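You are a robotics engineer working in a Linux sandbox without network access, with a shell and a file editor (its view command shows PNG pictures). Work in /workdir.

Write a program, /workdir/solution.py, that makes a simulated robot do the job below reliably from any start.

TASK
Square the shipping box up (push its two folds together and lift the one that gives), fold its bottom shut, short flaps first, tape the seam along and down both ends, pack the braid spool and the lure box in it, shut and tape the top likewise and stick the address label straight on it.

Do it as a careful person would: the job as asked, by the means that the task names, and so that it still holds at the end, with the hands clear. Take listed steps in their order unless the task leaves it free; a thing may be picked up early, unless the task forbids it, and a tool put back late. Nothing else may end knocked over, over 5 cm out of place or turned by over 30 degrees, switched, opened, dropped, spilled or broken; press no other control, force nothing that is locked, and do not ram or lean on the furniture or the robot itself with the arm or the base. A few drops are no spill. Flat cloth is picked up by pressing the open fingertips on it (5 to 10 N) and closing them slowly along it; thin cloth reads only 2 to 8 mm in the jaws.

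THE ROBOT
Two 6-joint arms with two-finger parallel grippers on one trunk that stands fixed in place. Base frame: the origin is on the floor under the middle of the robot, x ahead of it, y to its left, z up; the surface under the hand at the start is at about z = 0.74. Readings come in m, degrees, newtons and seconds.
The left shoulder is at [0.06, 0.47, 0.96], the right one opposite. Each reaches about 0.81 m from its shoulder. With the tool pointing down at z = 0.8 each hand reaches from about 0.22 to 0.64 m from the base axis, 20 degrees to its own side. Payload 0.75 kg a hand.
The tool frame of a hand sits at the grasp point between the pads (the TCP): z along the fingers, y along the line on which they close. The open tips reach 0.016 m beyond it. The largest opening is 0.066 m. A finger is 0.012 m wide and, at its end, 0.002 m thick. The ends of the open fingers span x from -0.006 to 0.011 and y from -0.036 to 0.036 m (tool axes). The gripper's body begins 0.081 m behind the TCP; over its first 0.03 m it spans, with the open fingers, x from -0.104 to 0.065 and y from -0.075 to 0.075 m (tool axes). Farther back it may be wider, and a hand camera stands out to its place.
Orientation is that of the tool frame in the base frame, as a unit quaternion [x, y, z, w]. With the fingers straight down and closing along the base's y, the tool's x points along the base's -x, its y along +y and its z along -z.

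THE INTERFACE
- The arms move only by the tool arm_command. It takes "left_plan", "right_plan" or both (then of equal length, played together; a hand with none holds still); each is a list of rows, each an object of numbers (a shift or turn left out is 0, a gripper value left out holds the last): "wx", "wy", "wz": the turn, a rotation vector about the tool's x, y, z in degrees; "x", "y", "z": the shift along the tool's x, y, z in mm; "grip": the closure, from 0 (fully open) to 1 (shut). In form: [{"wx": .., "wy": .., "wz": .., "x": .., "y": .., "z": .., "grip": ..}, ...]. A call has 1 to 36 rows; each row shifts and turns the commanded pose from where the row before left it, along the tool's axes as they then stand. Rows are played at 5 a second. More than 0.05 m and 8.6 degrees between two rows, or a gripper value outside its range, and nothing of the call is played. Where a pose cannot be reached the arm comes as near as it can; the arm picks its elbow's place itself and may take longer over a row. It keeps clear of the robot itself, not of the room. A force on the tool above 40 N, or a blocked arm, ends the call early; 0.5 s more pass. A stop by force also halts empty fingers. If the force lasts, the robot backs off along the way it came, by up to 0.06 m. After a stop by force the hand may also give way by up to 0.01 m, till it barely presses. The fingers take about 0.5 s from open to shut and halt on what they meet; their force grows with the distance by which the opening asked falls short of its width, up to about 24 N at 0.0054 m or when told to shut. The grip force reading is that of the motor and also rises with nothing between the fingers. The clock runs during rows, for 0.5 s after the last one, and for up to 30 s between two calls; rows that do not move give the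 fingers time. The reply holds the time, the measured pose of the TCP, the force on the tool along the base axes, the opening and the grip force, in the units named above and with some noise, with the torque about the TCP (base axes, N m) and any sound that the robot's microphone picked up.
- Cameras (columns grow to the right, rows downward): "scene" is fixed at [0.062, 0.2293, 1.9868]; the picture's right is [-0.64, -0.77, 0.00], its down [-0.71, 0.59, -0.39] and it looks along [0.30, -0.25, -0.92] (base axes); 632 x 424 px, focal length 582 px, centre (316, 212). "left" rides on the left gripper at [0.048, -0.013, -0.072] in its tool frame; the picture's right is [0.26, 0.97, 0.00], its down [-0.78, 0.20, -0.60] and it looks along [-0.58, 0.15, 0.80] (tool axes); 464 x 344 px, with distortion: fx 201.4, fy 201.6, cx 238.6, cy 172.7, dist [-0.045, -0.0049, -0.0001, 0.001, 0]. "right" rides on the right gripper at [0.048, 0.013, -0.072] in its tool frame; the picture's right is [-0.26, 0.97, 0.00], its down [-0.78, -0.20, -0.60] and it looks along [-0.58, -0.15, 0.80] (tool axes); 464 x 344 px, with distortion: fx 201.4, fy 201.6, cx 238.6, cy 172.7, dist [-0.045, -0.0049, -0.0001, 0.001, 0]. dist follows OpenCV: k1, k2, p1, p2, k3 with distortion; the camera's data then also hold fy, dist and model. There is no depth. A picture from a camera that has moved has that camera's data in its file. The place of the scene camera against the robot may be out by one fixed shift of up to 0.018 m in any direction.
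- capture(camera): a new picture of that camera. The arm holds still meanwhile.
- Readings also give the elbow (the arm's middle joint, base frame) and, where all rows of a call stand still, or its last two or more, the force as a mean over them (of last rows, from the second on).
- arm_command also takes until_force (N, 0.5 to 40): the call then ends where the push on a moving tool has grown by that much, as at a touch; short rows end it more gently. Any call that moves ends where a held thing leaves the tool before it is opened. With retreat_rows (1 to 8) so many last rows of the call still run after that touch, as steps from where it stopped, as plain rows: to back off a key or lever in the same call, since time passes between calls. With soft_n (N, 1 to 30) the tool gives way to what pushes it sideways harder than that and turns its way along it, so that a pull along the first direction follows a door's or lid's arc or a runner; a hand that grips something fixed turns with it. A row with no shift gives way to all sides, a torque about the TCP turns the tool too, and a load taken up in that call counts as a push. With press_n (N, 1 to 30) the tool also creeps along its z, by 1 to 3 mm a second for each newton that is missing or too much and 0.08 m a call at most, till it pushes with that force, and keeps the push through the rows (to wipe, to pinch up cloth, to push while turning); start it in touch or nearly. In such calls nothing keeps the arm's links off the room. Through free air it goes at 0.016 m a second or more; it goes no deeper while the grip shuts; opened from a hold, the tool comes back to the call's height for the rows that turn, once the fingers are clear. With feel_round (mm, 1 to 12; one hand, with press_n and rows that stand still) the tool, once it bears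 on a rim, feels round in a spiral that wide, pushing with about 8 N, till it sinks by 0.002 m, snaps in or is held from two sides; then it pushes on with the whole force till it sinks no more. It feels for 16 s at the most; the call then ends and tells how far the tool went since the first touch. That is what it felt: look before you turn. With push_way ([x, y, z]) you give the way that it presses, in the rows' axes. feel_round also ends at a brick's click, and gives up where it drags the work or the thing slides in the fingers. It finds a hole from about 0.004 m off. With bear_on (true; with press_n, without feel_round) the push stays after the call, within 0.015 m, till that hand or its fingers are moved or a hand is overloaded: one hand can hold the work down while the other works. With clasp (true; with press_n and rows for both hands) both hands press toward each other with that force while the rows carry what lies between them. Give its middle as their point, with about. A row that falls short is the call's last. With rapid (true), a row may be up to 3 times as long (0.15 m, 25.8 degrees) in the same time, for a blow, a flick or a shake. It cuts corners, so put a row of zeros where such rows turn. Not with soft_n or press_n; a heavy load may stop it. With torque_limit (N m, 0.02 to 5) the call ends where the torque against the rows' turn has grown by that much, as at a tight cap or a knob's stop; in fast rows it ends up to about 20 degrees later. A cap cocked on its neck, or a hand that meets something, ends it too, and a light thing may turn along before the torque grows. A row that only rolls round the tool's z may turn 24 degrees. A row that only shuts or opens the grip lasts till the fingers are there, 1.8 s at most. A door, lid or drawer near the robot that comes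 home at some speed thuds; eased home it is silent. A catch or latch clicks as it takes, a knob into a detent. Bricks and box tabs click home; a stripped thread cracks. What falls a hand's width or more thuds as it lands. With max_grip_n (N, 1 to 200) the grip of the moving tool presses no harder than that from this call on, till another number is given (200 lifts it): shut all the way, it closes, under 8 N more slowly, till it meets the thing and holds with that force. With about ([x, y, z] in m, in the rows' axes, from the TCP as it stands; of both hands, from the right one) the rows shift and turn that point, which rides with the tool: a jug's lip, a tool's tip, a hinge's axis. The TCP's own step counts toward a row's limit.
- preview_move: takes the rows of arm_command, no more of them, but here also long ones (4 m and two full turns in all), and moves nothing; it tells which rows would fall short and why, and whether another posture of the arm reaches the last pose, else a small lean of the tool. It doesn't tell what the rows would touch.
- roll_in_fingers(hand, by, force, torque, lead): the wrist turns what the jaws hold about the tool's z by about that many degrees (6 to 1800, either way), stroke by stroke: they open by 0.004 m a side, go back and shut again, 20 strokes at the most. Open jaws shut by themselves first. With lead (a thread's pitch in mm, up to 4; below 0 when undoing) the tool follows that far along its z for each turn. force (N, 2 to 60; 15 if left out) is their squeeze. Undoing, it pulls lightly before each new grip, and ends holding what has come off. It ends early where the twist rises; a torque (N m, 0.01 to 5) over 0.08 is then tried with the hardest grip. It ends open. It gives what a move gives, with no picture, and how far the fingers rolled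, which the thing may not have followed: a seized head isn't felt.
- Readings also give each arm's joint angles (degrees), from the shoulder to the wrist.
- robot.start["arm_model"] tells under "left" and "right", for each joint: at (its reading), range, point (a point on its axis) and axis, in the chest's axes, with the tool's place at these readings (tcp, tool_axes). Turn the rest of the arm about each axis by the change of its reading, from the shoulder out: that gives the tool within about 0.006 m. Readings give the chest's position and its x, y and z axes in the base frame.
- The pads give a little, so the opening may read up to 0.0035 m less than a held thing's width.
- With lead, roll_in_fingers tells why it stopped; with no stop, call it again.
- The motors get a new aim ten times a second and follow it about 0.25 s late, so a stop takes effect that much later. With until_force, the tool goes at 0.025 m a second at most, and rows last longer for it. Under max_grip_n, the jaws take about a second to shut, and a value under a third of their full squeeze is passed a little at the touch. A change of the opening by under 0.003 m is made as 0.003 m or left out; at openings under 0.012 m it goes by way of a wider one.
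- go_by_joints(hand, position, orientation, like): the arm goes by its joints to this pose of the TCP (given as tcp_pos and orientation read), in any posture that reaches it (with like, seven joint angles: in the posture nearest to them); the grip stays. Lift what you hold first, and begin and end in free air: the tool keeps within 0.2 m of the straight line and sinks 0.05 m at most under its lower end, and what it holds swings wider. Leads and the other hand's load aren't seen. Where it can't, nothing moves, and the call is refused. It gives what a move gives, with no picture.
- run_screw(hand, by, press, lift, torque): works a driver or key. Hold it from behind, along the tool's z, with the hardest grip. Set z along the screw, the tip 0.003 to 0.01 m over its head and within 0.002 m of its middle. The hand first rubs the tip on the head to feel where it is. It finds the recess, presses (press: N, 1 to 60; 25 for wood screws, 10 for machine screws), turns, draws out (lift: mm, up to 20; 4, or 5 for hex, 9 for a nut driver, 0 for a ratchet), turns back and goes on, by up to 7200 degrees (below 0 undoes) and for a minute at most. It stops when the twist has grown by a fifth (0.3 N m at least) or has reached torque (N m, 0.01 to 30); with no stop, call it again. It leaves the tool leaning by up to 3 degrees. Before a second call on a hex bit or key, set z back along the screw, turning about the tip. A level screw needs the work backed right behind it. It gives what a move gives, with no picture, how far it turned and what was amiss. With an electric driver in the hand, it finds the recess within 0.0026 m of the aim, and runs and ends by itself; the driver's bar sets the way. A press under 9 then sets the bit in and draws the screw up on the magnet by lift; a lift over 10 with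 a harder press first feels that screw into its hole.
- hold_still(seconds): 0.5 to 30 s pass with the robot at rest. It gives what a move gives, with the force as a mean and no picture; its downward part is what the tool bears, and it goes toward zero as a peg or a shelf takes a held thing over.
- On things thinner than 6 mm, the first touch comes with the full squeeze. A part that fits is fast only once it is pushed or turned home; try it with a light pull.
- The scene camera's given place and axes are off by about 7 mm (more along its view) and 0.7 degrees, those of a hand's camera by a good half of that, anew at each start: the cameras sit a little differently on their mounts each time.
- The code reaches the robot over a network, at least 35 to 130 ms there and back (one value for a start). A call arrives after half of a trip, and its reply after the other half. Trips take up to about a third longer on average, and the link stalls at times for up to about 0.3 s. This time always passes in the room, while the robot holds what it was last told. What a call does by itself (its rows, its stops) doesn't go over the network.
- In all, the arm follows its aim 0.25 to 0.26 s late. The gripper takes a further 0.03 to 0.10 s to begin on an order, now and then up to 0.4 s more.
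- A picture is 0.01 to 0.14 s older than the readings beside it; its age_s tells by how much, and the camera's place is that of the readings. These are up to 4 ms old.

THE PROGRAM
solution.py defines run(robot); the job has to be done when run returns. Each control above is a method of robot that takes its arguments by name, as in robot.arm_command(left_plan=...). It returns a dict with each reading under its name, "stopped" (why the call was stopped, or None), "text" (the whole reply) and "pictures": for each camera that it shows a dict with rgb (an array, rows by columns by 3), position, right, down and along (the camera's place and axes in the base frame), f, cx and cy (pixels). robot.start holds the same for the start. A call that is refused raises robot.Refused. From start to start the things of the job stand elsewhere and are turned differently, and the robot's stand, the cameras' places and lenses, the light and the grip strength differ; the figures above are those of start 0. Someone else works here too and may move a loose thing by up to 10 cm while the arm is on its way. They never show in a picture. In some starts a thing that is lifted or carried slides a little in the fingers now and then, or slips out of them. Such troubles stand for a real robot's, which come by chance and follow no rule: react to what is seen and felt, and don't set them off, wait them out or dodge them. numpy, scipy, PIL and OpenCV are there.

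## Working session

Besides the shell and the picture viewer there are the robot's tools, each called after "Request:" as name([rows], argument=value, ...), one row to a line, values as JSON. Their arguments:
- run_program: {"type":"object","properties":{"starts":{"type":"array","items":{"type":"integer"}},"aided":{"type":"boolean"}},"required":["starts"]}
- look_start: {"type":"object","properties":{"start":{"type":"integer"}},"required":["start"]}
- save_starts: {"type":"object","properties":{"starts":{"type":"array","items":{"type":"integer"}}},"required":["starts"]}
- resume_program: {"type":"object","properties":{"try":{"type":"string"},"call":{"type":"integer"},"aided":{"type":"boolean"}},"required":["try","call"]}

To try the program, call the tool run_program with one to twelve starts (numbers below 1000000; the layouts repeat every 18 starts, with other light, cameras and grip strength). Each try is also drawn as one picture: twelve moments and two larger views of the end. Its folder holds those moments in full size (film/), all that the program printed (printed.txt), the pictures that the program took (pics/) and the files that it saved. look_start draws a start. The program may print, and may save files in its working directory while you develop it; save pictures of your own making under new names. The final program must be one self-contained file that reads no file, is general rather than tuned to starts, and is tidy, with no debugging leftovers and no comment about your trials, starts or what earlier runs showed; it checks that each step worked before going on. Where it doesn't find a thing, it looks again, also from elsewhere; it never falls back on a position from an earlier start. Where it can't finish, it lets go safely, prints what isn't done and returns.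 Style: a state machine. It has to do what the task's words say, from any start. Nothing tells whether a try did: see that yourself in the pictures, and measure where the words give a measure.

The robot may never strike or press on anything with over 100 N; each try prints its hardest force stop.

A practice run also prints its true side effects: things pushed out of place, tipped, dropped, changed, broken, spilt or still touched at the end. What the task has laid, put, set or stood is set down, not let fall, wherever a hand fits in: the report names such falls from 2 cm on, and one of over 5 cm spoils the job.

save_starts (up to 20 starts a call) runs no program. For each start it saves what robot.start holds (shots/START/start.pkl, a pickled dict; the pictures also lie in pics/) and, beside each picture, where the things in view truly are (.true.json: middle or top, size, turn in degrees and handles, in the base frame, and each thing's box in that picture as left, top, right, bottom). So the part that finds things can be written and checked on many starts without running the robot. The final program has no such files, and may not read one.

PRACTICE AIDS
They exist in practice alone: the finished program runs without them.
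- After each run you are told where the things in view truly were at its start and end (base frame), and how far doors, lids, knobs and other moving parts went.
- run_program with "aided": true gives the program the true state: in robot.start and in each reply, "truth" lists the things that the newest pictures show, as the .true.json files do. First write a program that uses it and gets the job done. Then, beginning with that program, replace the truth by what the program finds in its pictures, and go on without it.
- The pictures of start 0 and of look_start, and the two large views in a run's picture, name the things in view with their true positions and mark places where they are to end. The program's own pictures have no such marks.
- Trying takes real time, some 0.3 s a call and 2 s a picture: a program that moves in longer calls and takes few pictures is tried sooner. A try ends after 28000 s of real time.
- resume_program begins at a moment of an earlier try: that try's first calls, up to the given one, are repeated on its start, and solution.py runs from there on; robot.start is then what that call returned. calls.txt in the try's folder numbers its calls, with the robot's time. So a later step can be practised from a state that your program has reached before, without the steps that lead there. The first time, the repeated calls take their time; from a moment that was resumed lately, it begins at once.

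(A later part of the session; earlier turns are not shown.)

Request:
run_program(starts=[236,237,238,239,240,241,242,243,244,245,246,247])

```text
start 236: the program ran to its end; ended at 1393 s after 740 calls; force stops 0; side effects: none; picture: runs/142_start236/film.png
truly, at the start (base frame, m): shipping box middle [0.4, -0.09, 0.742], turned -90.0 degrees; braid spool middle [0.418, 0.152, 0.76], turned -67.0 degrees; shipping box inside top [0.355, -0.09, 0.828], turned -90.0 degrees; lure box middle [0.254, 0.204, 0.757], turned 94.0 degrees; address label middle [0.52, 0.14, 0.815], turned -90.0 degrees; shipping box left bottom flap middle [0.31, -0.055, 0.749], turned to 0.0 degrees (shut 90.0, open 0.0); shipping box front bottom flap middle [0.306, -0.09, 0.742], turned to 0.0 degrees (shut 90.0, open 0.0); shipping box left wall middle [0.4, -0.055, 0.749], turned to 2.0 degrees (shut 90.0, open 0.0); shipping box back bottom flap middle [0.306, -0.26, 0.752], turned to 0.0 degrees (shut 90.0, open 0.0); label feeder middle [0.546, 0.14, 0.777], turned -90.0 degrees; shipping box back wall middle [0.4, -0.26, 0.752], turned to 178.0 degrees (shut 90.0, open 0.0); shipping box left top flap middle [0.49, -0.055, 0.749], turned to 0.0 degrees (shut 90.0, open 0.0); shipping box front top flap middle [0.494, -0.09, 0.742], turned to 0.0 degrees (shut 90.0, open 0.0); shipping box back top flap middle [0.494, -0.26, 0.752], turned to 0.0 degrees (shut 90.0, open 0.0); black crank grip middle [0.43, 0.485, 0.766], turned -90.0 degrees; gold cap nut middle [0.5, 0.5, 0.757], turned -90.0 degrees
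truly, at the end (base frame, m): address label middle [0.412, -0.065, 0.845], turned -128.0 degrees; black crank grip middle [0.43, 0.485, 0.766], turned -90.0 degrees; red tape gun middle [0.425, -0.492, 0.769], turned 7.0 degrees; flanged drag sleeve middle [0.43, 0.57, 0.759], turned -90.0 degrees; gold cap nut middle [0.5, 0.5, 0.757], turned -90.0 degrees; black drag washer middle [0.5, 0.57, 0.759], turned -90.0 degrees; parts board middle [0.505, 0.585, 0.751], turned -90.0 degrees; crank arm middle [0.573, 0.51, 0.772], turned 180.0 degrees
truly, parts that move: shipping box left bottom flap turns from 90 (shut) to 0 (open) degrees: 0 at the start, 0 to 143.8 on the way, 89.7 at the end; shipping box front bottom flap turns from 90 (shut) to 0 (open) degrees: 0 at the start, -10.2 to 90.3 on the way, 90 at the end; shipping box left wall turns from 90 (shut) to 0 (open) degrees: 2 at the start, 2 to 135 on the way, 88 at the end; shipping box back bottom flap turns from 90 (shut) to 0 (open) degrees: 0 at the start, -11.2 to 90.3 on the way, 90 at the end; shipping box back wall turns from 90 (shut) to 0 (open) degrees: 178 at the start, 45 to 178 on the way, 92 at the end; shipping box left top flap turns from 90 (shut) to 0 (open) degrees: 0 at the start, -1 to 143.5 on the way, 90 at the end; shipping box front top flap turns from 90 (shut) to 0 (open) degrees: 0 at the start, -2.5 to 90.3 on the way, 90.3 at the end; shipping box back top flap turns from 90 (shut) to 0 (open) degrees: 0 at the start, -1.6 to 90.3 on the way, 90.1 at the end
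The box is packed, taped and labelled.

start 237: the program ran to its end; ended at 1185 s after 594 calls; force stops 0; side effects: none; picture: runs/142_start237/film.png
truly, at the start (base frame, m): braid spool middle [0.383, 0.111, 0.76], turned -95.0 degrees; shipping box inside top [0.355, -0.14, 0.828], turned -90.0 degrees; lure box middle [0.283, 0.071, 0.757], turned 96.0 degrees; address label middle [0.52, 0.09, 0.815], turned -90.0 degrees; shipping box left bottom flap middle [0.31, -0.105, 0.749], turned to 0.0 degrees (shut 90.0, open 0.0); shipping box front bottom flap middle [0.306, -0.14, 0.742], turned to 0.0 degrees (shut 90.0, open 0.0); shipping box left wall middle [0.4, -0.105, 0.749], turned to 2.0 degrees (shut 90.0, open 0.0); shipping box back bottom flap middle [0.306, -0.31, 0.752], turned to 0.0 degrees (shut 90.0, open 0.0); shipping box back wall middle [0.4, -0.31, 0.752], turned to 178.0 degrees (shut 90.0, open 0.0); shipping box left top flap middle [0.49, -0.105, 0.749], turned to 0.0 degrees (shut 90.0, open 0.0); shipping box front top flap middle [0.494, -0.14, 0.742], turned to 0.0 degrees (shut 90.0, open 0.0); shipping box back top flap middle [0.494, -0.31, 0.752], turned to 0.0 degrees (shut 90.0, open 0.0); label feeder middle [0.546, 0.09, 0.777], turned -90.0 degrees
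truly, at the end (base frame, m): address label middle [0.392, -0.114, 0.845], turned -123.0 degrees; black crank grip middle [0.43, 0.435, 0.766], turned -90.0 degrees; flanged drag sleeve middle [0.43, 0.52, 0.759], turned -90.0 degrees; red tape gun middle [0.42, -0.543, 0.769], turned 10.0 degrees; gold cap nut middle [0.5, 0.45, 0.757], turned -90.0 degrees; black drag washer middle [0.5, 0.52, 0.759], turned -90.0 degrees; parts board middle [0.505, 0.535, 0.751], turned -90.0 degrees; crank arm middle [0.573, 0.46, 0.772], turned -180.0 degrees; shipping box back top flap middle [0.349, -0.184, 0.843], turned to 90.1 degrees (shut 90.0, open 0.0); shipping box back wall middle [0.327, -0.221, 0.792], turned to 92.2 degrees (shut 90.0, open 0.0); shipping box right top flap middle [0.436, -0.187, 0.839], turned to 90.0 degrees (shut 90.0, open 0.0)
truly, parts that move: shipping box left bottom flap turns from 90 (shut) to 0 (open) degrees: 0 at the start, 0 to 144.4 on the way, 89.7 at the end; shipping box front bottom flap turns from 90 (shut) to 0 (open) degrees: 0 at the start, -11.1 to 90.3 on the way, 90 at the end; shipping box left wall turns from 90 (shut) to 0 (open) degrees: 2 at the start, 2 to 135 on the way, 87.8 at the end; shipping box back bottom flap turns from 90 (shut) to 0 (open) degrees: 0 at the start, -12.4 to 90.3 on the way, 90 at the end; shipping box back wall turns from 90 (shut) to 0 (open) degrees: 178 at the start, 45 to 178 on the way, 92.2 at the end; shipping box left top flap turns from 90 (shut) to 0 (open) degrees: 0 at the start, -1.6 to 143.6 on the way, 90 at the end; shipping box front top flap turns from 90 (shut) to 0 (open) degrees: 0 at the start, -0.1 to 90.3 on the way, 90.3 at the end; shipping box back top flap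 turns from 90 (shut) to 0 (open) degrees: 0 at the start, -1.5 to 90.3 on the way, 90.1 at the end
The box is packed, taped and labelled.

start 238: the program ran to its end; ended at 1123 s after 571 calls; force stops 0; side effects: none; picture: runs/142_start238/film.png
truly, at the start (base frame, m): braid spool middle [0.41, 0.085, 0.76], turned -173.0 degrees; shipping box inside top [0.405, -0.09, 0.828], turned -90.0 degrees; lure box middle [0.389, 0.234, 0.757], turned -20.0 degrees; address label middle [0.57, 0.14, 0.815], turned -90.0 degrees; shipping box back bottom flap middle [0.356, -0.26, 0.752], turned to 0.0 degrees (shut 90.0, open 0.0); shipping box back wall middle [0.45, -0.26, 0.752], turned to 178.0 degrees (shut 90.0, open 0.0); shipping box front bottom flap middle [0.356, -0.09, 0.742], turned to 0.0 degrees (shut 90.0, open 0.0); shipping box left bottom flap middle [0.36, -0.055, 0.749], turned to 0.0 degrees (shut 90.0, open 0.0); shipping box left wall middle [0.45, -0.055, 0.749], turned to 2.0 degrees (shut 90.0, open 0.0); shipping box back top flap middle [0.544, -0.26, 0.752], turned to 0.0 degrees (shut 90.0, open 0.0); shipping box front top flap middle [0.544, -0.09, 0.742], turned to 0.0 degrees (shut 90.0, open 0.0); shipping box left top flap middle [0.54, -0.055, 0.749], turned to 0.0 degrees (shut 90.0, open 0.0); label feeder middle [0.596, 0.14, 0.777], turned -90.0 degrees; red tape gun middle [0.464, -0.491, 0.769], turned 10.0 degrees; leaflet middle [0.784, -0.175, 0.873], turned -90.0 degrees
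truly, at the end (base frame, m): shipping box middle [0.44, -0.025, 0.792], turned -31.0 degrees; address label middle [0.417, -0.065, 0.845], turned -121.0 degrees; black crank grip middle [0.48, 0.485, 0.766], turned -90.0 degrees; red tape gun middle [0.471, -0.511, 0.769], turned 5.0 degrees; flanged drag sleeve middle [0.48, 0.57, 0.759], turned -90.0 degrees; gold cap nut middle [0.55, 0.5, 0.757], turned -90.0 degrees; black drag washer middle [0.55, 0.57, 0.759], turned -90.0 degrees; parts board middle [0.555, 0.585, 0.751], turned -90.0 degrees; crank arm middle [0.623, 0.51, 0.772], turned -180.0 degrees
truly, parts that move: shipping box back bottom flap turns from 90 (shut) to 0 (open) degrees: 0 at the start, -12.1 to 90.3 on the way, 90 at the end; shipping box back wall turns from 90 (shut) to 0 (open) degrees: 178 at the start, 45 to 178 on the way, 92 at the end; shipping box front bottom flap turns from 90 (shut) to 0 (open) degrees: 0 at the start, -11.4 to 90.3 on the way, 90 at the end; shipping box left bottom flap turns from 90 (shut) to 0 (open) degrees: 0 at the start, 0 to 144.5 on the way, 89.7 at the end; shipping box left wall turns from 90 (shut) to 0 (open) degrees: 2 at the start, 2 to 135 on the way, 88 at the end; shipping box back top flap turns from 90 (shut) to 0 (open) degrees: 0 at the start, -1.4 to 90.3 on the way, 90.1 at the end; shipping box front top flap turns from 90 (shut) to 0 (open) degrees: 0 at the start, -0.1 to 90.3 on the way, 90.3 at the end; shipping box left top flap turns from 90 (shut) to 0 (open) degrees: 0 at the start, -1.5 to 143.3 on the way, 90 at the end
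The box is packed, taped and labelled.

start 239: the program ran to its end; ended at 1164 s after 594 calls; force stops 0; side effects: none; picture: runs/142_start239/film.png
truly, at the start (base frame, m): shipping box middle [0.385, -0.166, 0.742], turned -77.0 degrees; braid spool middle [0.399, 0.04, 0.76], turned 93.0 degrees; shipping box inside top [0.341, -0.176, 0.828], turned -77.0 degrees; lure box middle [0.338, 0.146, 0.757], turned -33.0 degrees; address label middle [0.56, 0.111, 0.815], turned -92.0 degrees; shipping box left wall middle [0.377, -0.132, 0.749], turned to 2.0 degrees (shut 90.0, open 0.0); shipping box left bottom flap middle [0.289, -0.152, 0.749], turned to 0.0 degrees (shut 90.0, open 0.0); shipping box front bottom flap middle [0.293, -0.187, 0.742], turned to 0.0 degrees (shut 90.0, open 0.0); shipping box left top flap middle [0.464, -0.112, 0.749], turned to 0.0 degrees (shut 90.0, open 0.0); shipping box front top flap middle [0.476, -0.145, 0.742], turned to 0.0 degrees (shut 90.0, open 0.0); shipping box back wall middle [0.423, -0.332, 0.752], turned to 178.0 degrees (shut 90.0, open 0.0); shipping box back bottom flap middle [0.331, -0.353, 0.752], turned to 0.0 degrees (shut 90.0, open 0.0); shipping box back top flap middle [0.514, -0.311, 0.752], turned to 0.0 degrees (shut 90.0, open 0.0); label feeder middle [0.586, 0.11, 0.777], turned -92.0 degrees; leaflet middle [0.725, -0.243, 0.873], turned -92.0 degrees; red tape gun middle [0.414, -0.545, 0.769], turned 7.0 degrees
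truly, at the end (base frame, m): shipping box middle [0.443, -0.017, 0.792], turned -33.0 degrees; address label middle [0.418, -0.057, 0.846], turned -124.0 degrees; black crank grip middle [0.43, 0.435, 0.766], turned -90.0 degrees; flanged drag sleeve middle [0.43, 0.52, 0.759], turned -90.0 degrees; red tape gun middle [0.423, -0.553, 0.769], turned 5.0 degrees; gold cap nut middle [0.5, 0.45, 0.757], turned -90.0 degrees; black drag washer middle [0.5, 0.52, 0.759], turned -90.0 degrees; parts board middle [0.505, 0.535, 0.751], turned -90.0 degrees; crank arm middle [0.573, 0.46, 0.772], turned 180.0 degrees
truly, parts that move: shipping box left wall turns from 90 (shut) to 0 (open) degrees: 2 at the start, 2 to 135 on the way, 88 at the end; shipping box left bottom flap turns from 90 (shut) to 0 (open) degrees: 0 at the start, 0 to 144.3 on the way, 89.7 at the end; shipping box front bottom flap turns from 90 (shut) to 0 (open) degrees: 0 at the start, -13.2 to 90.3 on the way, 90 at the end; shipping box left top flap turns from 90 (shut) to 0 (open) degrees: 0 at the start, -1.4 to 143.3 on the way, 90 at the end; shipping box front top flap turns from 90 (shut) to 0 (open) degrees: 0 at the start, 0 to 90.3 on the way, 90.3 at the end; shipping box back wall turns from 90 (shut) to 0 (open) degrees: 178 at the start, 45 to 178 on the way, 92 at the end; shipping box back bottom flap turns from 90 (shut) to 0 (open) degrees: 0 at the start, -12.4 to 90.3 on the way, 90 at the end; shipping box back top flap turns from 90 (shut) to 0 (open) degrees: 0 at the start, -1.5 to 90.3 on the way, 90.1 at the end
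The box is packed, taped and labelled.

start 240: the program ran to its end; ended at 1119 s after 581 calls; force stops 0; side effects: none; picture: runs/142_start240/film.png
truly, at the start (base frame, m): shipping box middle [0.329, -0.102, 0.742], turned -75.0 degrees; braid spool middle [0.303, 0.188, 0.76], turned 84.0 degrees; shipping box inside top [0.286, -0.114, 0.828], turned -75.0 degrees; lure box middle [0.405, 0.12, 0.757], turned -109.0 degrees; address label middle [0.552, 0.164, 0.815], turned -93.0 degrees; shipping box left wall middle [0.32, -0.069, 0.749], turned to 2.0 degrees (shut 90.0, open 0.0); shipping box left bottom flap middle [0.233, -0.092, 0.749], turned to 0.0 degrees (shut 90.0, open 0.0); shipping box front bottom flap middle [0.239, -0.127, 0.742], turned to 0.0 degrees (shut 90.0, open 0.0); shipping box left top flap middle [0.407, -0.045, 0.749], turned to 0.0 degrees (shut 90.0, open 0.0); shipping box front top flap middle [0.42, -0.078, 0.742], turned to 0.0 degrees (shut 90.0, open 0.0); shipping box back wall middle [0.374, -0.266, 0.752], turned to 178.0 degrees (shut 90.0, open 0.0); shipping box back bottom flap middle [0.283, -0.291, 0.752], turned to 0.0 degrees (shut 90.0, open 0.0); shipping box back top flap middle [0.464, -0.242, 0.752], turned to 0.0 degrees (shut 90.0, open 0.0); label feeder middle [0.578, 0.163, 0.777], turned -93.0 degrees; leaflet middle [0.713, -0.15, 0.873], turned -94.0 degrees; black crank grip middle [0.43, 0.485, 0.766], turned -90.0 degrees
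truly, at the end (base frame, m): address label middle [0.434, -0.064, 0.845], turned -126.0 degrees; black crank grip middle [0.43, 0.485, 0.766], turned -90.0 degrees; red tape gun middle [0.435, -0.539, 0.769], turned -4.0 degrees; flanged drag sleeve middle [0.43, 0.57, 0.759], turned -90.0 degrees; gold cap nut middle [0.5, 0.5, 0.757], turned -90.0 degrees; black drag washer middle [0.5, 0.57, 0.759], turned -90.0 degrees; parts board middle [0.505, 0.585, 0.751], turned -90.0 degrees; crank arm middle [0.573, 0.51, 0.772], turned 180.0 degrees
truly, parts that move: shipping box left wall turns from 90 (shut) to 0 (open) degrees: 2 at the start, 2 to 135 on the way, 87.8 at the end; shipping box left bottom flap turns from 90 (shut) to 0 (open) degrees: 0 at the start, 0 to 144 on the way, 89.7 at the end; shipping box front bottom flap turns from 90 (shut) to 0 (open) degrees: 0 at the start, -10.6 to 90.3 on the way, 90 at the end; shipping box left top flap turns from 90 (shut) to 0 (open) degrees: 0 at the start, -1.4 to 143.9 on the way, 90 at the end; shipping box front top flap turns from 90 (shut) to 0 (open) degrees: 0 at the start, -0.3 to 90.3 on the way, 90.3 at the end; shipping box back wall turns from 90 (shut) to 0 (open) degrees: 178 at the start, 45 to 178 on the way, 92.2 at the end; shipping box back bottom flap turns from 90 (shut) to 0 (open) degrees: 0 at the start, -10.4 to 90.3 on the way, 90 at the end; shipping box back top flap turns from 90 (shut) to 0 (open) degrees: 0 at the start, -1.9 to 90.3 on the way, 90.1 at the end
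The box is packed, taped and labelled.

start 241: the program ran to its end; ended at 868 s after 414 calls; force stops 0; side effects: none; picture: runs/142_start241/film.png
truly, at the start (base frame, m): braid spool middle [0.394, 0.173, 0.76], turned -99.0 degrees; shipping box inside top [0.355, -0.09, 0.828], turned -90.0 degrees; lure box middle [0.249, 0.2, 0.757], turned 90.0 degrees; address label middle [0.52, 0.14, 0.815], turned -90.0 degrees; shipping box left bottom flap middle [0.31, -0.055, 0.749], turned to 0.0 degrees (shut 90.0, open 0.0); shipping box front bottom flap middle [0.306, -0.09, 0.742], turned to 0.0 degrees (shut 90.0, open 0.0); shipping box left wall middle [0.4, -0.055, 0.749], turned to 2.0 degrees (shut 90.0, open 0.0); label feeder middle [0.546, 0.14, 0.777], turned -90.0 degrees; shipping box back bottom flap middle [0.306, -0.26, 0.752], turned to 0.0 degrees (shut 90.0, open 0.0); shipping box left top flap middle [0.49, -0.055, 0.749], turned to 0.0 degrees (shut 90.0, open 0.0); shipping box back wall middle [0.4, -0.26, 0.752], turned to 178.0 degrees (shut 90.0, open 0.0); shipping box front top flap middle [0.494, -0.09, 0.742], turned to 0.0 degrees (shut 90.0, open 0.0); shipping box back top flap middle [0.494, -0.26, 0.752], turned to 0.0 degrees (shut 90.0, open 0.0); black crank grip middle [0.43, 0.485, 0.766], turned -90.0 degrees
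truly, at the end (base frame, m): shipping box middle [0.37, -0.162, 0.792], turned -18.0 degrees; braid spool middle [0.394, 0.173, 0.76], turned -99.0 degrees; shipping box inside top [0.343, -0.245, 0.748], turned -18.0 degrees; lure box middle [0.268, 0.2, 0.757], turned 91.0 degrees; address label middle [0.52, 0.14, 0.815], turned -90.0 degrees; shipping box back top flap middle [0.323, -0.33, 0.886], turned to -1.4 degrees (shut 90.0, open 0.0); black crank grip middle [0.43, 0.485, 0.766], turned -90.0 degrees; shipping box back wall middle [0.323, -0.329, 0.792], turned to 92.3 degrees (shut 90.0, open 0.0); red tape gun middle [0.423, -0.49, 0.769], turned 10.0 degrees; shipping box right top flap middle [0.462, -0.283, 0.882], turned to 0.7 degrees (shut 90.0, open 0.0); flanged drag sleeve middle [0.43, 0.57, 0.759], turned -90.0 degrees; gold cap nut middle [0.5, 0.5, 0.757], turned -90.0 degrees; shipping box left top flap middle [0.23, -0.208, 0.882], turned to -1.2 degrees (shut 90.0, open 0.0); black drag washer middle [0.5, 0.57, 0.759], turned -90.0 degrees; parts board middle [0.505, 0.585, 0.751], turned -90.0 degrees; crank arm middle [0.573, 0.51, 0.772], turned -180.0 degrees
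truly, parts that move: shipping box left bottom flap turns from 90 (shut) to 0 (open) degrees: 0 at the start, 0 to 144.3 on the way, 89.9 at the end; shipping box front bottom flap turns from 90 (shut) to 0 (open) degrees: 0 at the start, -11 to 90.3 on the way, 90.1 at the end; shipping box left wall turns from 90 (shut) to 0 (open) degrees: 2 at the start, 2 to 135 on the way, 87.7 at the end; shipping box back bottom flap turns from 90 (shut) to 0 (open) degrees: 0 at the start, -13 to 90.3 on the way, 90.1 at the end; shipping box left top flap turns from 90 (shut) to 0 (open) degrees: 0 at the start, -1.7 to 0 on the way, -1.2 at the end; shipping box back wall turns from 90 (shut) to 0 (open) degrees: 178 at the start, 45 to 178 on the way, 92.3 at the end; shipping box front top flap turns from 90 (shut) to 0 (open) degrees: 0 at the start, -0.8 to 6.3 on the way, -0.6 at the end; shipping box back top flap turns from 90 (shut) to 0 (open) degrees: 0 at the start, -1.8 to 2.5 on the way, -1.4 at the end
Not done: pack the box, fold the top shut, tape the top, stick the label on

start 242: the program ran to its end; ended at 1149 s after 581 calls; force stops 0; side effects: none; picture: runs/142_start242/film.png
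truly, at the start (base frame, m): braid spool middle [0.464, 0.036, 0.76], turned 100.0 degrees; shipping box inside top [0.405, -0.14, 0.828], turned -90.0 degrees; lure box middle [0.363, 0.125, 0.757], turned -11.0 degrees; address label middle [0.57, 0.09, 0.815], turned -90.0 degrees; shipping box back bottom flap middle [0.356, -0.31, 0.752], turned to 0.0 degrees (shut 90.0, open 0.0); shipping box front bottom flap middle [0.356, -0.14, 0.742], turned to 0.0 degrees (shut 90.0, open 0.0); shipping box left bottom flap middle [0.36, -0.105, 0.749], turned to 0.0 degrees (shut 90.0, open 0.0); shipping box back wall middle [0.45, -0.31, 0.752], turned to 178.0 degrees (shut 90.0, open 0.0); shipping box left wall middle [0.45, -0.105, 0.749], turned to 2.0 degrees (shut 90.0, open 0.0); shipping box back top flap middle [0.544, -0.31, 0.752], turned to 0.0 degrees (shut 90.0, open 0.0); shipping box front top flap middle [0.544, -0.14, 0.742], turned to 0.0 degrees (shut 90.0, open 0.0); shipping box left top flap middle [0.54, -0.105, 0.749], turned to 0.0 degrees (shut 90.0, open 0.0); red tape gun middle [0.464, -0.541, 0.769], turned 10.0 degrees; label feeder middle [0.596, 0.09, 0.777], turned -90.0 degrees
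truly, at the end (base frame, m): address label middle [0.399, -0.102, 0.845], turned -124.0 degrees; black crank grip middle [0.48, 0.435, 0.766], turned -90.0 degrees; red tape gun middle [0.467, -0.543, 0.769], turned 10.0 degrees; flanged drag sleeve middle [0.48, 0.52, 0.759], turned -90.0 degrees; gold cap nut middle [0.55, 0.45, 0.757], turned -90.0 degrees; black drag washer middle [0.55, 0.52, 0.759], turned -90.0 degrees; parts board middle [0.555, 0.535, 0.751], turned -90.0 degrees; shipping box back top flap middle [0.357, -0.174, 0.843], turned to 90.1 degrees (shut 90.0, open 0.0); shipping box back wall middle [0.334, -0.21, 0.792], turned to 91.9 degrees (shut 90.0, open 0.0); crank arm middle [0.623, 0.46, 0.772], turned 180.0 degrees; shipping box right top flap middle [0.444, -0.179, 0.839], turned to 90.0 degrees (shut 90.0, open 0.0)
truly, parts that move: shipping box back bottom flap turns from 90 (shut) to 0 (open) degrees: 0 at the start, -12.7 to 90.3 on the way, 90 at the end; shipping box front bottom flap turns from 90 (shut) to 0 (open) degrees: 0 at the start, -11 to 90.3 on the way, 90 at the end; shipping box left bottom flap turns from 90 (shut) to 0 (open) degrees: 0 at the start, 0 to 144.1 on the way, 89.7 at the end; shipping box back wall turns from 90 (shut) to 0 (open) degrees: 178 at the start, 45 to 178 on the way, 91.9 at the end; shipping box left wall turns from 90 (shut) to 0 (open) degrees: 2 at the start, 2 to 135 on the way, 88.1 at the end; shipping box back top flap turns from 90 (shut) to 0 (open) degrees: 0 at the start, -1.9 to 90.3 on the way, 90.1 at the end; shipping box front top flap turns from 90 (shut) to 0 (open) degrees: 0 at the start, -0.4 to 90.3 on the way, 90.3 at the end; shipping box left top flap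 turns from 90 (shut) to 0 (open) degrees: 0 at the start, -1.6 to 142.8 on the way, 90 at the end
The box is packed, taped and labelled.

start 243: the program ran to its end; ended at 1077 s after 565 calls; force stops 0; side effects: none; picture: runs/142_start243/film.png
truly, at the start (base frame, m): shipping box middle [0.342, -0.052, 0.742], turned -74.0 degrees; braid spool middle [0.404, 0.209, 0.76], turned 34.0 degrees; shipping box inside top [0.299, -0.065, 0.828], turned -74.0 degrees; lure box middle [0.3, 0.275, 0.757], turned 68.0 degrees; address label middle [0.563, 0.175, 0.815], turned -92.0 degrees; label feeder middle [0.589, 0.174, 0.777], turned -92.0 degrees; shipping box left bottom flap middle [0.246, -0.044, 0.749], turned to 0.0 degrees (shut 90.0, open 0.0); shipping box left wall middle [0.332, -0.019, 0.749], turned to 2.0 degrees (shut 90.0, open 0.0); shipping box front bottom flap middle [0.252, -0.078, 0.742], turned to 0.0 degrees (shut 90.0, open 0.0); shipping box left top flap middle [0.418, 0.006, 0.749], turned to 0.0 degrees (shut 90.0, open 0.0); shipping box front top flap middle [0.432, -0.026, 0.742], turned to 0.0 degrees (shut 90.0, open 0.0); black crank grip middle [0.43, 0.535, 0.766], turned -90.0 degrees; shipping box back bottom flap middle [0.299, -0.242, 0.752], turned to 0.0 degrees (shut 90.0, open 0.0); shipping box back wall middle [0.389, -0.216, 0.752], turned to 178.0 degrees (shut 90.0, open 0.0); gold cap nut middle [0.5, 0.55, 0.757], turned -90.0 degrees; shipping box back top flap middle [0.479, -0.19, 0.752], turned to 0.0 degrees (shut 90.0, open 0.0)
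truly, at the end (base frame, m): shipping box middle [0.451, -0.02, 0.792], turned -35.0 degrees; address label middle [0.43, -0.065, 0.845], turned -126.0 degrees; black crank grip middle [0.43, 0.535, 0.766], turned -90.0 degrees; red tape gun middle [0.423, -0.415, 0.769], turned -3.0 degrees; gold cap nut middle [0.5, 0.55, 0.757], turned -90.0 degrees; flanged drag sleeve middle [0.43, 0.62, 0.759], turned -90.0 degrees; black drag washer middle [0.5, 0.62, 0.759], turned -90.0 degrees; crank arm middle [0.573, 0.56, 0.772], turned 180.0 degrees; parts board middle [0.505, 0.635, 0.751], turned -90.0 degrees
truly, parts that move: shipping box left bottom flap turns from 90 (shut) to 0 (open) degrees: 0 at the start, 0 to 144.3 on the way, 89.7 at the end; shipping box left wall turns from 90 (shut) to 0 (open) degrees: 2 at the start, 2 to 135 on the way, 88.5 at the end; shipping box front bottom flap turns from 90 (shut) to 0 (open) degrees: 0 at the start, -11.3 to 90.3 on the way, 90 at the end; shipping box left top flap turns from 90 (shut) to 0 (open) degrees: 0 at the start, -1.4 to 143.2 on the way, 90 at the end; shipping box front top flap turns from 90 (shut) to 0 (open) degrees: 0 at the start, 0 to 90.3 on the way, 90.3 at the end; shipping box back bottom flap turns from 90 (shut) to 0 (open) degrees: 0 at the start, -11.7 to 90.3 on the way, 90 at the end; shipping box back wall turns from 90 (shut) to 0 (open) degrees: 178 at the start, 45 to 178 on the way, 91.5 at the end; shipping box back top flap turns from 90 (shut) to 0 (open) degrees: 0 at the start, -1.8 to 90.3 on the way, 90.1 at the end
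The box is packed, taped and labelled.

start 244: the program ran to its end; ended at 1136 s after 582 calls; force stops 0; side effects: none; picture: runs/142_start244/film.png
truly, at the start (base frame, m): braid spool middle [0.368, 0.204, 0.76], turned 61.0 degrees; shipping box inside top [0.335, -0.128, 0.828], turned -81.0 degrees; lure box middle [0.349, 0.106, 0.757], turned -4.0 degrees; address label middle [0.513, 0.147, 0.815], turned -73.0 degrees; shipping box back wall middle [0.405, -0.289, 0.752], turned to 178.0 degrees (shut 90.0, open 0.0); shipping box back bottom flap middle [0.312, -0.304, 0.752], turned to 0.0 degrees (shut 90.0, open 0.0); shipping box front bottom flap middle [0.287, -0.136, 0.742], turned to 0.0 degrees (shut 90.0, open 0.0); shipping box left wall middle [0.374, -0.087, 0.749], turned to 2.0 degrees (shut 90.0, open 0.0); shipping box left bottom flap middle [0.285, -0.1, 0.749], turned to 0.0 degrees (shut 90.0, open 0.0); shipping box back top flap middle [0.498, -0.275, 0.752], turned to 0.0 degrees (shut 90.0, open 0.0); shipping box front top flap middle [0.472, -0.107, 0.742], turned to 0.0 degrees (shut 90.0, open 0.0); shipping box left top flap middle [0.463, -0.073, 0.749], turned to 0.0 degrees (shut 90.0, open 0.0); leaflet middle [0.711, -0.171, 0.873], turned -89.0 degrees; label feeder middle [0.538, 0.154, 0.777], turned -73.0 degrees; red tape gun middle [0.485, -0.497, 0.769], turned 11.0 degrees
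truly, at the end (base frame, m): shipping box middle [0.439, -0.06, 0.792], turned -32.0 degrees; address label middle [0.417, -0.104, 0.845], turned -121.0 degrees; black crank grip middle [0.43, 0.485, 0.766], turned -90.0 degrees; flanged drag sleeve middle [0.43, 0.57, 0.759], turned -90.0 degrees; gold cap nut middle [0.5, 0.5, 0.757], turned -90.0 degrees; red tape gun middle [0.488, -0.499, 0.769], turned 10.0 degrees; black drag washer middle [0.5, 0.57, 0.759], turned -90.0 degrees; parts board middle [0.505, 0.585, 0.751], turned -90.0 degrees; crank arm middle [0.573, 0.51, 0.772], turned 180.0 degrees; shipping box back wall middle [0.351, -0.21, 0.792], turned to 91.9 degrees (shut 90.0, open 0.0); shipping box back top flap middle [0.374, -0.173, 0.843], turned to 90.1 degrees (shut 90.0, open 0.0); label feeder middle [0.538, 0.154, 0.777], turned -73.0 degrees; shipping box right top flap middle [0.461, -0.178, 0.839], turned to 90.0 degrees (shut 90.0, open 0.0)
truly, parts that move: shipping box back wall turns from 90 (shut) to 0 (open) degrees: 178 at the start, 45 to 178 on the way, 91.9 at the end; shipping box back bottom flap turns from 90 (shut) to 0 (open) degrees: 0 at the start, -12.5 to 90.3 on the way, 90 at the end; shipping box front bottom flap turns from 90 (shut) to 0 (open) degrees: 0 at the start, -11.8 to 90.3 on the way, 90 at the end; shipping box left wall turns from 90 (shut) to 0 (open) degrees: 2 at the start, 2 to 135 on the way, 88.1 at the end; shipping box left bottom flap turns from 90 (shut) to 0 (open) degrees: 0 at the start, 0 to 144.1 on the way, 89.7 at the end; shipping box back top flap turns from 90 (shut) to 0 (open) degrees: 0 at the start, -1.8 to 90.3 on the way, 90.1 at the end; shipping box front top flap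 turns from 90 (shut) to 0 (open) degrees: 0 at the start, -0.1 to 90.3 on the way, 90.3 at the end; shipping box left top flap turns from 90 (shut) to 0 (open) degrees: 0 at the start, -1.7 to 142.9 on the way, 90 at the end
The box is packed, taped and labelled.

start 245: the program ran to its end; ended at 1212 s after 615 calls; force stops 0; side effects: none; picture: runs/142_start245/film.png
truly, at the start (base frame, m): braid spool middle [0.493, 0.155, 0.76], turned 89.0 degrees; shipping box inside top [0.405, -0.14, 0.828], turned -90.0 degrees; lure box middle [0.323, 0.164, 0.757], turned -91.0 degrees; address label middle [0.57, 0.09, 0.815], turned -90.0 degrees; shipping box left bottom flap middle [0.36, -0.105, 0.749], turned to 0.0 degrees (shut 90.0, open 0.0); shipping box front bottom flap middle [0.356, -0.14, 0.742], turned to 0.0 degrees (shut 90.0, open 0.0); shipping box left wall middle [0.45, -0.105, 0.749], turned to 2.0 degrees (shut 90.0, open 0.0); shipping box back bottom flap middle [0.356, -0.31, 0.752], turned to 0.0 degrees (shut 90.0, open 0.0); shipping box back wall middle [0.45, -0.31, 0.752], turned to 178.0 degrees (shut 90.0, open 0.0); shipping box left top flap middle [0.54, -0.105, 0.749], turned to 0.0 degrees (shut 90.0, open 0.0); shipping box front top flap middle [0.544, -0.14, 0.742], turned to 0.0 degrees (shut 90.0, open 0.0); shipping box back top flap middle [0.544, -0.31, 0.752], turned to 0.0 degrees (shut 90.0, open 0.0); label feeder middle [0.596, 0.09, 0.777], turned -90.0 degrees
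truly, at the end (base frame, m): shipping box middle [0.42, -0.063, 0.792], turned -31.0 degrees; address label middle [0.399, -0.1, 0.845], turned -120.0 degrees; black crank grip middle [0.48, 0.435, 0.766], turned -90.0 degrees; flanged drag sleeve middle [0.48, 0.52, 0.759], turned -90.0 degrees; red tape gun middle [0.471, -0.541, 0.769], turned 9.0 degrees; gold cap nut middle [0.55, 0.45, 0.757], turned -90.0 degrees; black drag washer middle [0.55, 0.52, 0.759], turned -90.0 degrees; parts board middle [0.555, 0.535, 0.751], turned -90.0 degrees; shipping box back top flap middle [0.357, -0.178, 0.843], turned to 90.1 degrees (shut 90.0, open 0.0); shipping box back wall middle [0.334, -0.215, 0.792], turned to 91.8 degrees (shut 90.0, open 0.0); crank arm middle [0.623, 0.46, 0.772], turned 180.0 degrees; shipping box right top flap middle [0.444, -0.181, 0.839], turned to 90.0 degrees (shut 90.0, open 0.0)
truly, parts that move: shipping box left bottom flap turns from 90 (shut) to 0 (open) degrees: 0 at the start, 0 to 143.8 on the way, 89.7 at the end; shipping box front bottom flap turns from 90 (shut) to 0 (open) degrees: 0 at the start, -10.4 to 90.3 on the way, 90 at the end; shipping box left wall turns from 90 (shut) to 0 (open) degrees: 2 at the start, 2 to 135 on the way, 88.2 at the end; shipping box back bottom flap turns from 90 (shut) to 0 (open) degrees: 0 at the start, -12.1 to 90.3 on the way, 90 at the end; shipping box back wall turns from 90 (shut) to 0 (open) degrees: 178 at the start, 45 to 178 on the way, 91.8 at the end; shipping box left top flap turns from 90 (shut) to 0 (open) degrees: 0 at the start, -1.4 to 142.9 on the way, 90 at the end; shipping box front top flap turns from 90 (shut) to 0 (open) degrees: 0 at the start, 0 to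 90.3 on the way, 90.3 at the end; shipping box back top flap turns from 90 (shut) to 0 (open) degrees: 0 at the start, -1.4 to 90.3 on the way, 90.1 at the end
Trouble in return_gun: stopped in row 4 (right hand): the held thing left the tool; the commanded pose is now the measured one
The box is packed, taped and labelled.

start 246: the program ran to its end; ended at 1153 s after 579 calls; force stops 0; side effects: none; picture: runs/142_start246/film.png
truly, at the start (base frame, m): shipping box middle [0.401, -0.121, 0.742], turned -77.0 degrees; braid spool middle [0.388, 0.063, 0.76], turned -5.0 degrees; shipping box inside top [0.357, -0.131, 0.828], turned -77.0 degrees; lure box middle [0.528, 0.182, 0.757], turned -97.0 degrees; address label middle [0.654, 0.146, 0.815], turned -72.0 degrees; shipping box left bottom flap middle [0.305, -0.108, 0.749], turned to 0.0 degrees (shut 90.0, open 0.0); shipping box front bottom flap middle [0.309, -0.143, 0.742], turned to 0.0 degrees (shut 90.0, open 0.0); shipping box left wall middle [0.392, -0.087, 0.749], turned to 2.0 degrees (shut 90.0, open 0.0); shipping box back bottom flap middle [0.349, -0.308, 0.752], turned to 0.0 degrees (shut 90.0, open 0.0); shipping box back wall middle [0.44, -0.286, 0.752], turned to 178.0 degrees (shut 90.0, open 0.0); shipping box left top flap middle [0.48, -0.066, 0.749], turned to 0.0 degrees (shut 90.0, open 0.0); shipping box front top flap middle [0.492, -0.099, 0.742], turned to 0.0 degrees (shut 90.0, open 0.0); shipping box back top flap middle [0.531, -0.265, 0.752], turned to 0.0 degrees (shut 90.0, open 0.0)
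truly, at the end (base frame, m): shipping box middle [0.418, -0.022, 0.792], turned -31.0 degrees; address label middle [0.4, -0.067, 0.846], turned -121.0 degrees; black crank grip middle [0.53, 0.485, 0.766], turned -90.0 degrees; flanged drag sleeve middle [0.53, 0.57, 0.759], turned -90.0 degrees; gold cap nut middle [0.6, 0.5, 0.757], turned -90.0 degrees; black drag washer middle [0.6, 0.57, 0.759], turned -90.0 degrees; shipping box back wall middle [0.333, -0.174, 0.792], turned to 92.0 degrees (shut 90.0, open 0.0)
truly, parts that move: shipping box left bottom flap turns from 90 (shut) to 0 (open) degrees: 0 at the start, 0 to 144.5 on the way, 89.7 at the end; shipping box front bottom flap turns from 90 (shut) to 0 (open) degrees: 0 at the start, -12.6 to 90.3 on the way, 90 at the end; shipping box left wall turns from 90 (shut) to 0 (open) degrees: 2 at the start, 2 to 135 on the way, 88 at the end; shipping box back bottom flap turns from 90 (shut) to 0 (open) degrees: 0 at the start, -12.4 to 90.3 on the way, 90 at the end; shipping box back wall turns from 90 (shut) to 0 (open) degrees: 178 at the start, 45 to 178 on the way, 92 at the end; shipping box left top flap turns from 90 (shut) to 0 (open) degrees: 0 at the start, -1.3 to 143.2 on the way, 90 at the end; shipping box front top flap turns from 90 (shut) to 0 (open) degrees: 0 at the start, -1.8 to 90.3 on the way, 90.2 at the end; shipping box back top flap turns from 90 (shut) to 0 (open) degrees: 0 at the start, -1.5 to 90.3 on the way, 90.2 at the end
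The box is packed, taped and labelled.

start 247: the program ran to its end; ended at 1129 s after 592 calls; force stops 0; side effects: none; picture: runs/142_start247/film.png
truly, at the start (base frame, m): braid spool middle [0.429, 0.101, 0.76], turned 48.0 degrees; shipping box inside top [0.414, -0.137, 0.828], turned -84.0 degrees; lure box middle [0.316, 0.144, 0.757], turned 75.0 degrees; address label middle [0.55, 0.08, 0.815], turned -87.0 degrees; shipping box front bottom flap middle [0.365, -0.142, 0.742], turned to 0.0 degrees (shut 90.0, open 0.0); shipping box left bottom flap middle [0.366, -0.107, 0.749], turned to 0.0 degrees (shut 90.0, open 0.0); shipping box left wall middle [0.455, -0.097, 0.749], turned to 2.0 degrees (shut 90.0, open 0.0); shipping box back bottom flap middle [0.383, -0.311, 0.752], turned to 0.0 degrees (shut 90.0, open 0.0); shipping box back wall middle [0.476, -0.301, 0.752], turned to 178.0 degrees (shut 90.0, open 0.0); shipping box left top flap middle [0.545, -0.088, 0.749], turned to 0.0 degrees (shut 90.0, open 0.0); shipping box front top flap middle [0.552, -0.123, 0.742], turned to 0.0 degrees (shut 90.0, open 0.0); shipping box back top flap middle [0.569, -0.292, 0.752], turned to 0.0 degrees (shut 90.0, open 0.0); label feeder middle [0.576, 0.081, 0.777], turned -87.0 degrees; leaflet middle [0.75, -0.236, 0.873], turned -99.0 degrees; red tape gun middle [0.441, -0.52, 0.769], turned 15.0 degrees; black crank grip middle [0.48, 0.435, 0.766], turned -90.0 degrees
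truly, at the end (base frame, m): shipping box middle [0.426, -0.049, 0.792], turned -30.0 degrees; address label middle [0.408, -0.094, 0.845], turned -122.0 degrees; black crank grip middle [0.48, 0.435, 0.766], turned -90.0 degrees; red tape gun middle [0.445, -0.523, 0.769], turned 14.0 degrees; flanged drag sleeve middle [0.48, 0.52, 0.759], turned -90.0 degrees; gold cap nut middle [0.55, 0.45, 0.757], turned -90.0 degrees; black drag washer middle [0.55, 0.52, 0.759], turned -90.0 degrees; parts board middle [0.555, 0.535, 0.751], turned -90.0 degrees; shipping box back wall middle [0.344, -0.202, 0.792], turned to 92.1 degrees (shut 90.0, open 0.0); shipping box back top flap middle [0.365, -0.164, 0.843], turned to 90.1 degrees (shut 90.0, open 0.0); crank arm middle [0.623, 0.46, 0.772], turned 180.0 degrees
truly, parts that move: shipping box front bottom flap turns from 90 (shut) to 0 (open) degrees: 0 at the start, -10.1 to 90.3 on the way, 90 at the end; shipping box left bottom flap turns from 90 (shut) to 0 (open) degrees: 0 at the start, 0 to 143.8 on the way, 89.7 at the end; shipping box left wall turns from 90 (shut) to 0 (open) degrees: 2 at the start, 2 to 135 on the way, 87.9 at the end; shipping box back bottom flap turns from 90 (shut) to 0 (open) degrees: 0 at the start, -10.9 to 90.3 on the way, 90 at the end; shipping box back wall turns from 90 (shut) to 0 (open) degrees: 178 at the start, 45 to 178 on the way, 92.1 at the end; shipping box left top flap turns from 90 (shut) to 0 (open) degrees: 0 at the start, -1.2 to 143.5 on the way, 90 at the end; shipping box front top flap turns from 90 (shut) to 0 (open) degrees: 0 at the start, -0.9 to 90.3 on the way, 90.3 at the end; shipping box back top flap turns from 90 (shut) to 0 (open) degrees: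 0 at the start, -2 to 90.3 on the way, 90.1 at the end
The box is packed, taped and labelled.
```

View /workdir/runs/142_start241/film.png

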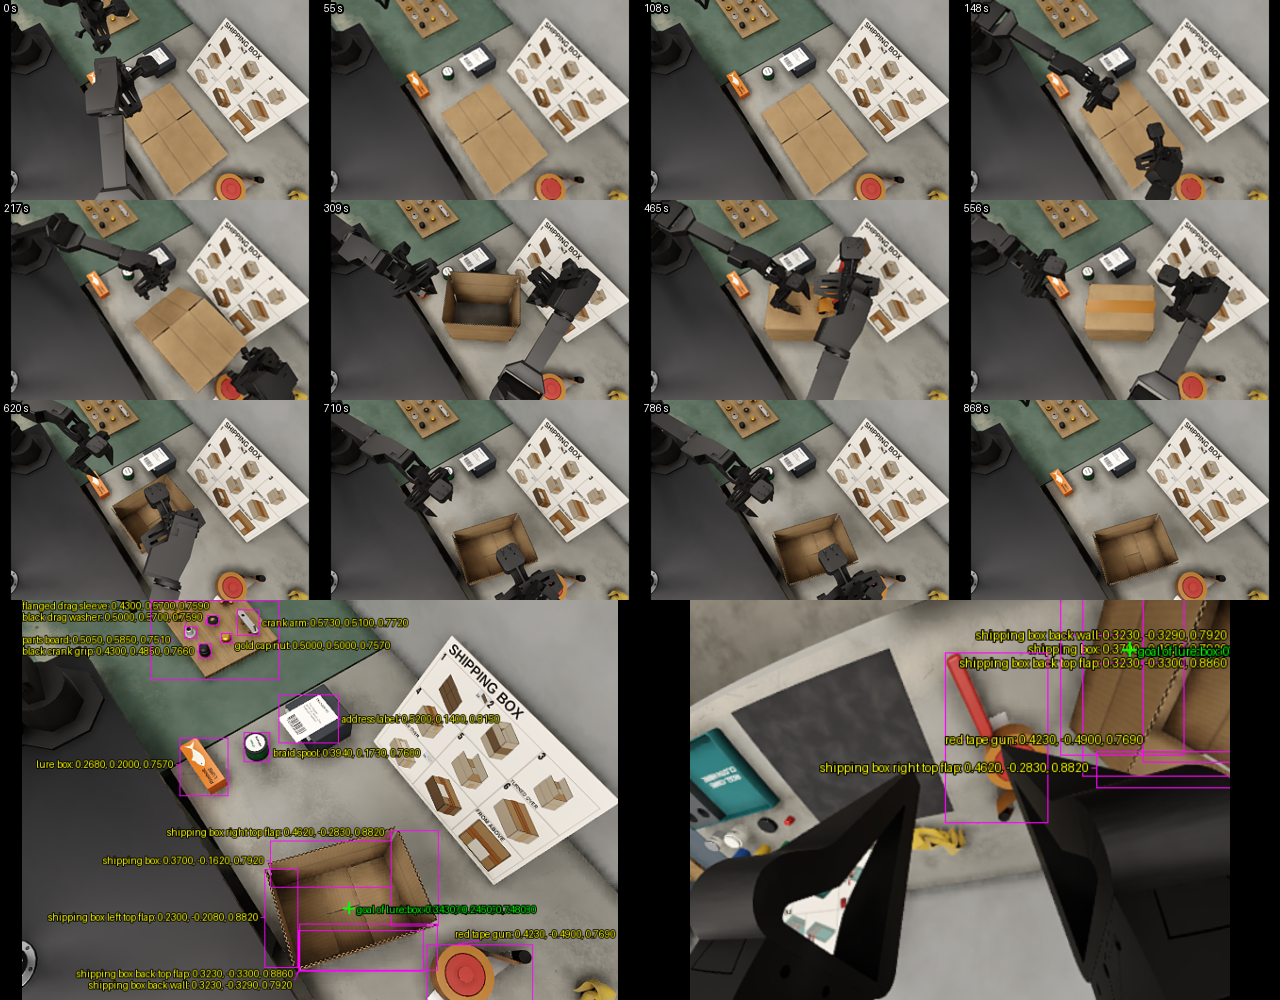

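```bash
cd /workdir && cp solution.py solution_final_142.py; ls runs/142_start241 runs/142_start241/pics | tail -70; tail -150 runs/142_start241/calls.txt | cut -c1-110
```

```text
332_left.json
332_left.png
333_right.json
333_right.png
336_left.json
336_left.png
337_scene.json
337_scene.png
342_left.json
342_left.png
348_left.json
348_left.png
352_scene.json
352_scene.png
353_left.json
353_left.png
368_scene.json
368_scene.png
369_left.json
369_left.png
370_right.json
370_right.png
378_scene.json
378_scene.png
379_left.json
379_left.png
380_right.json
380_right.png
387_scene.json
387_scene.png
388_left.json
388_left.png
389_right.json
389_right.png
396_scene.json
396_scene.png
397_left.json
397_left.png
398_right.json
398_right.png
405_scene.json
405_scene.png
406_left.json
406_left.png
407_right.json
407_right.png
414_scene.json
414_scene.png
415_left.json
415_left.png
416_right.json
416_right.png
423_scene.json
423_scene.png
424_left.json
424_left.png
425_right.json
425_right.png
432_scene.json
432_scene.png
433_left.json
433_left.png
434_right.json
434_right.png
441_scene.json
441_scene.png
442_left.json
442_left.png
443_right.json
443_right.png
265 539.6 s arm_command
266 540.6 s arm_command
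267 540.7 s capture
268 548.8 s arm_command
269 556.0 s arm_command
270 556.1 s capture
271 556.2 s capture
272 556.3 s capture
273 565.9 s arm_command
274 573.5 s arm_command
275 573.6 s capture
276 575.1 s arm_command
277 576.8 s arm_command
278 579.4 s arm_command
279 582.1 s arm_command
280 584.7 s arm_command
281 587.3 s arm_command
282 589.9 s arm_command
283 594.7 s arm_command
284 599.3 s arm_command
285 601.9 s arm_command
286 604.5 s arm_command
287 607.2 s arm_command
288 609.9 s arm_command
289 612.1 s arm_command
290 613.1 s arm_command
291 614.9 s arm_command
292 619.7 s arm_command
293 619.8 s capture
294 619.9 s capture
295 620.0 s capture
296 627.6 s arm_command
297 629.7 s arm_command
298 629.8 s capture
299 629.9 s capture
300 634.7 s arm_command
301 636.4 s arm_command
302 637.4 s arm_command
303 638.4 s arm_command
304 638.4 s capture
305 639.5 s arm_command
306 640.5 s arm_command
307 641.5 s arm_command
308 643.1 s arm_command
309 646.1 s arm_command
310 646.2 s capture
311 647.5 s arm_command
312 650.3 s arm_command
313 654.1 s arm_command
314 654.1 s capture
315 654.2 s capture
316 655.9 s arm_command
317 658.0 s arm_command
318 659.0 s arm_command
319 660.2 s arm_command
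320 661.2 s arm_command
321 662.8 s arm_command
322 663.8 s arm_command
323 666.0 s arm_command
324 667.5 s arm_command
325 671.5 s arm_command
326 675.2 s arm_command
327 677.2 s arm_command
328 679.4 s arm_command
329 684.9 s arm_command
330 685.0 s capture
331 685.0 s capture
332 685.1 s capture
333 696.1 s arm_command
334 697.7 s arm_command
335 699.8 s arm_command
336 701.6 s arm_command
337 703.2 s arm_command
338 704.4 s arm_command
339 709.5 s arm_command
340 709.6 s capture
341 709.7 s capture
342 709.8 s capture
343 716.7 s arm_command
344 718.8 s arm_command
345 720.6 s arm_command
346 722.2 s arm_command
347 723.4 s arm_command
348 728.4 s arm_command
349 728.5 s capture
350 728.6 s capture
351 728.7 s capture
352 735.7 s arm_command
353 737.7 s arm_command
354 739.6 s arm_command
355 741.2 s arm_command
356 742.5 s arm_command
357 747.5 s arm_command
358 747.6 s capture
359 747.7 s capture
360 747.8 s capture
361 754.9 s arm_command
362 756.9 s arm_command
363 758.7 s arm_command
364 760.3 s arm_command
365 761.5 s arm_command
366 766.5 s arm_command
367 766.6 s capture
368 766.7 s capture
369 766.8 s capture
370 773.8 s arm_command
371 775.9 s arm_command
372 777.5 s arm_command
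373 779.1 s arm_command
374 780.3 s arm_command
375 785.5 s arm_command
376 785.6 s capture
377 785.7 s capture
378 785.8 s capture
379 792.9 s arm_command
380 794.9 s arm_command
381 796.7 s arm_command
382 798.3 s arm_command
383 799.5 s arm_command
384 804.5 s arm_command
385 804.6 s capture
386 804.7 s capture
387 804.8 s capture
388 811.9 s arm_command
389 814.1 s arm_command
390 815.9 s arm_command
391 817.5 s arm_command
392 818.8 s arm_command
393 823.8 s arm_command
394 823.9 s capture
395 824.0 s capture
396 824.1 s capture
397 831.2 s arm_command
398 833.3 s arm_command
399 835.1 s arm_command
400 836.7 s arm_command
401 837.9 s arm_command
402 842.9 s arm_command
403 843.0 s capture
404 843.1 s capture
405 843.2 s capture
406 850.3 s arm_command
407 852.3 s arm_command
408 854.1 s arm_command
409 855.9 s arm_command
410 857.1 s arm_command
411 860.7 s arm_command
412 861.6 s go_by_joints
413 862.4 s go_by_joints
414 867.6 s arm_command
```

```bash
cd /workdir && ls runs/142_start241/pics | grep png | sed -n '60,100p' | tr '\n' ' '; python3 - <<'E'
from PIL import Image,ImageDraw
d='/workdir/runs/142_start241/pics/'
n=['331_scene','337_scene','342_left','348_left','352_scene','353_left','368_scene','369_left','370_right','378_scene','379_left','380_right']
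S=Image.new('RGB',(4*464,3*344))
for i,k in enumerate(n):
    try: im=Image.open(d+k+'.png').convert('RGB').resize((464,344))
    except Exception as e: print(e); continue
    ImageDraw.Draw(im).text((3,3),k,fill='yellow'); S.paste(im,(i%4*464,i//4*344))
S.save('/tmp/a.png')
E
```

```text
246_left.png 248_right.png 249_left.png 255_right.png 256_left.png 260_scene.png 263_right.png 266_right.png 273_right.png 275_right.png 277_right.png 279_right.png 282_right.png 284_right.png 295_right.png 303_right.png 307_scene.png 308_left.png 309_right.png 312_scene.png 331_scene.png 332_left.png 333_right.png 336_left.png 337_scene.png 342_left.png 348_left.png 352_scene.png 353_left.png 368_scene.png 369_left.png 370_right.png 378_scene.png 379_left.png 380_right.png 387_scene.png 388_left.png 389_right.png 396_scene.png 397_left.png 398_right.png 
```

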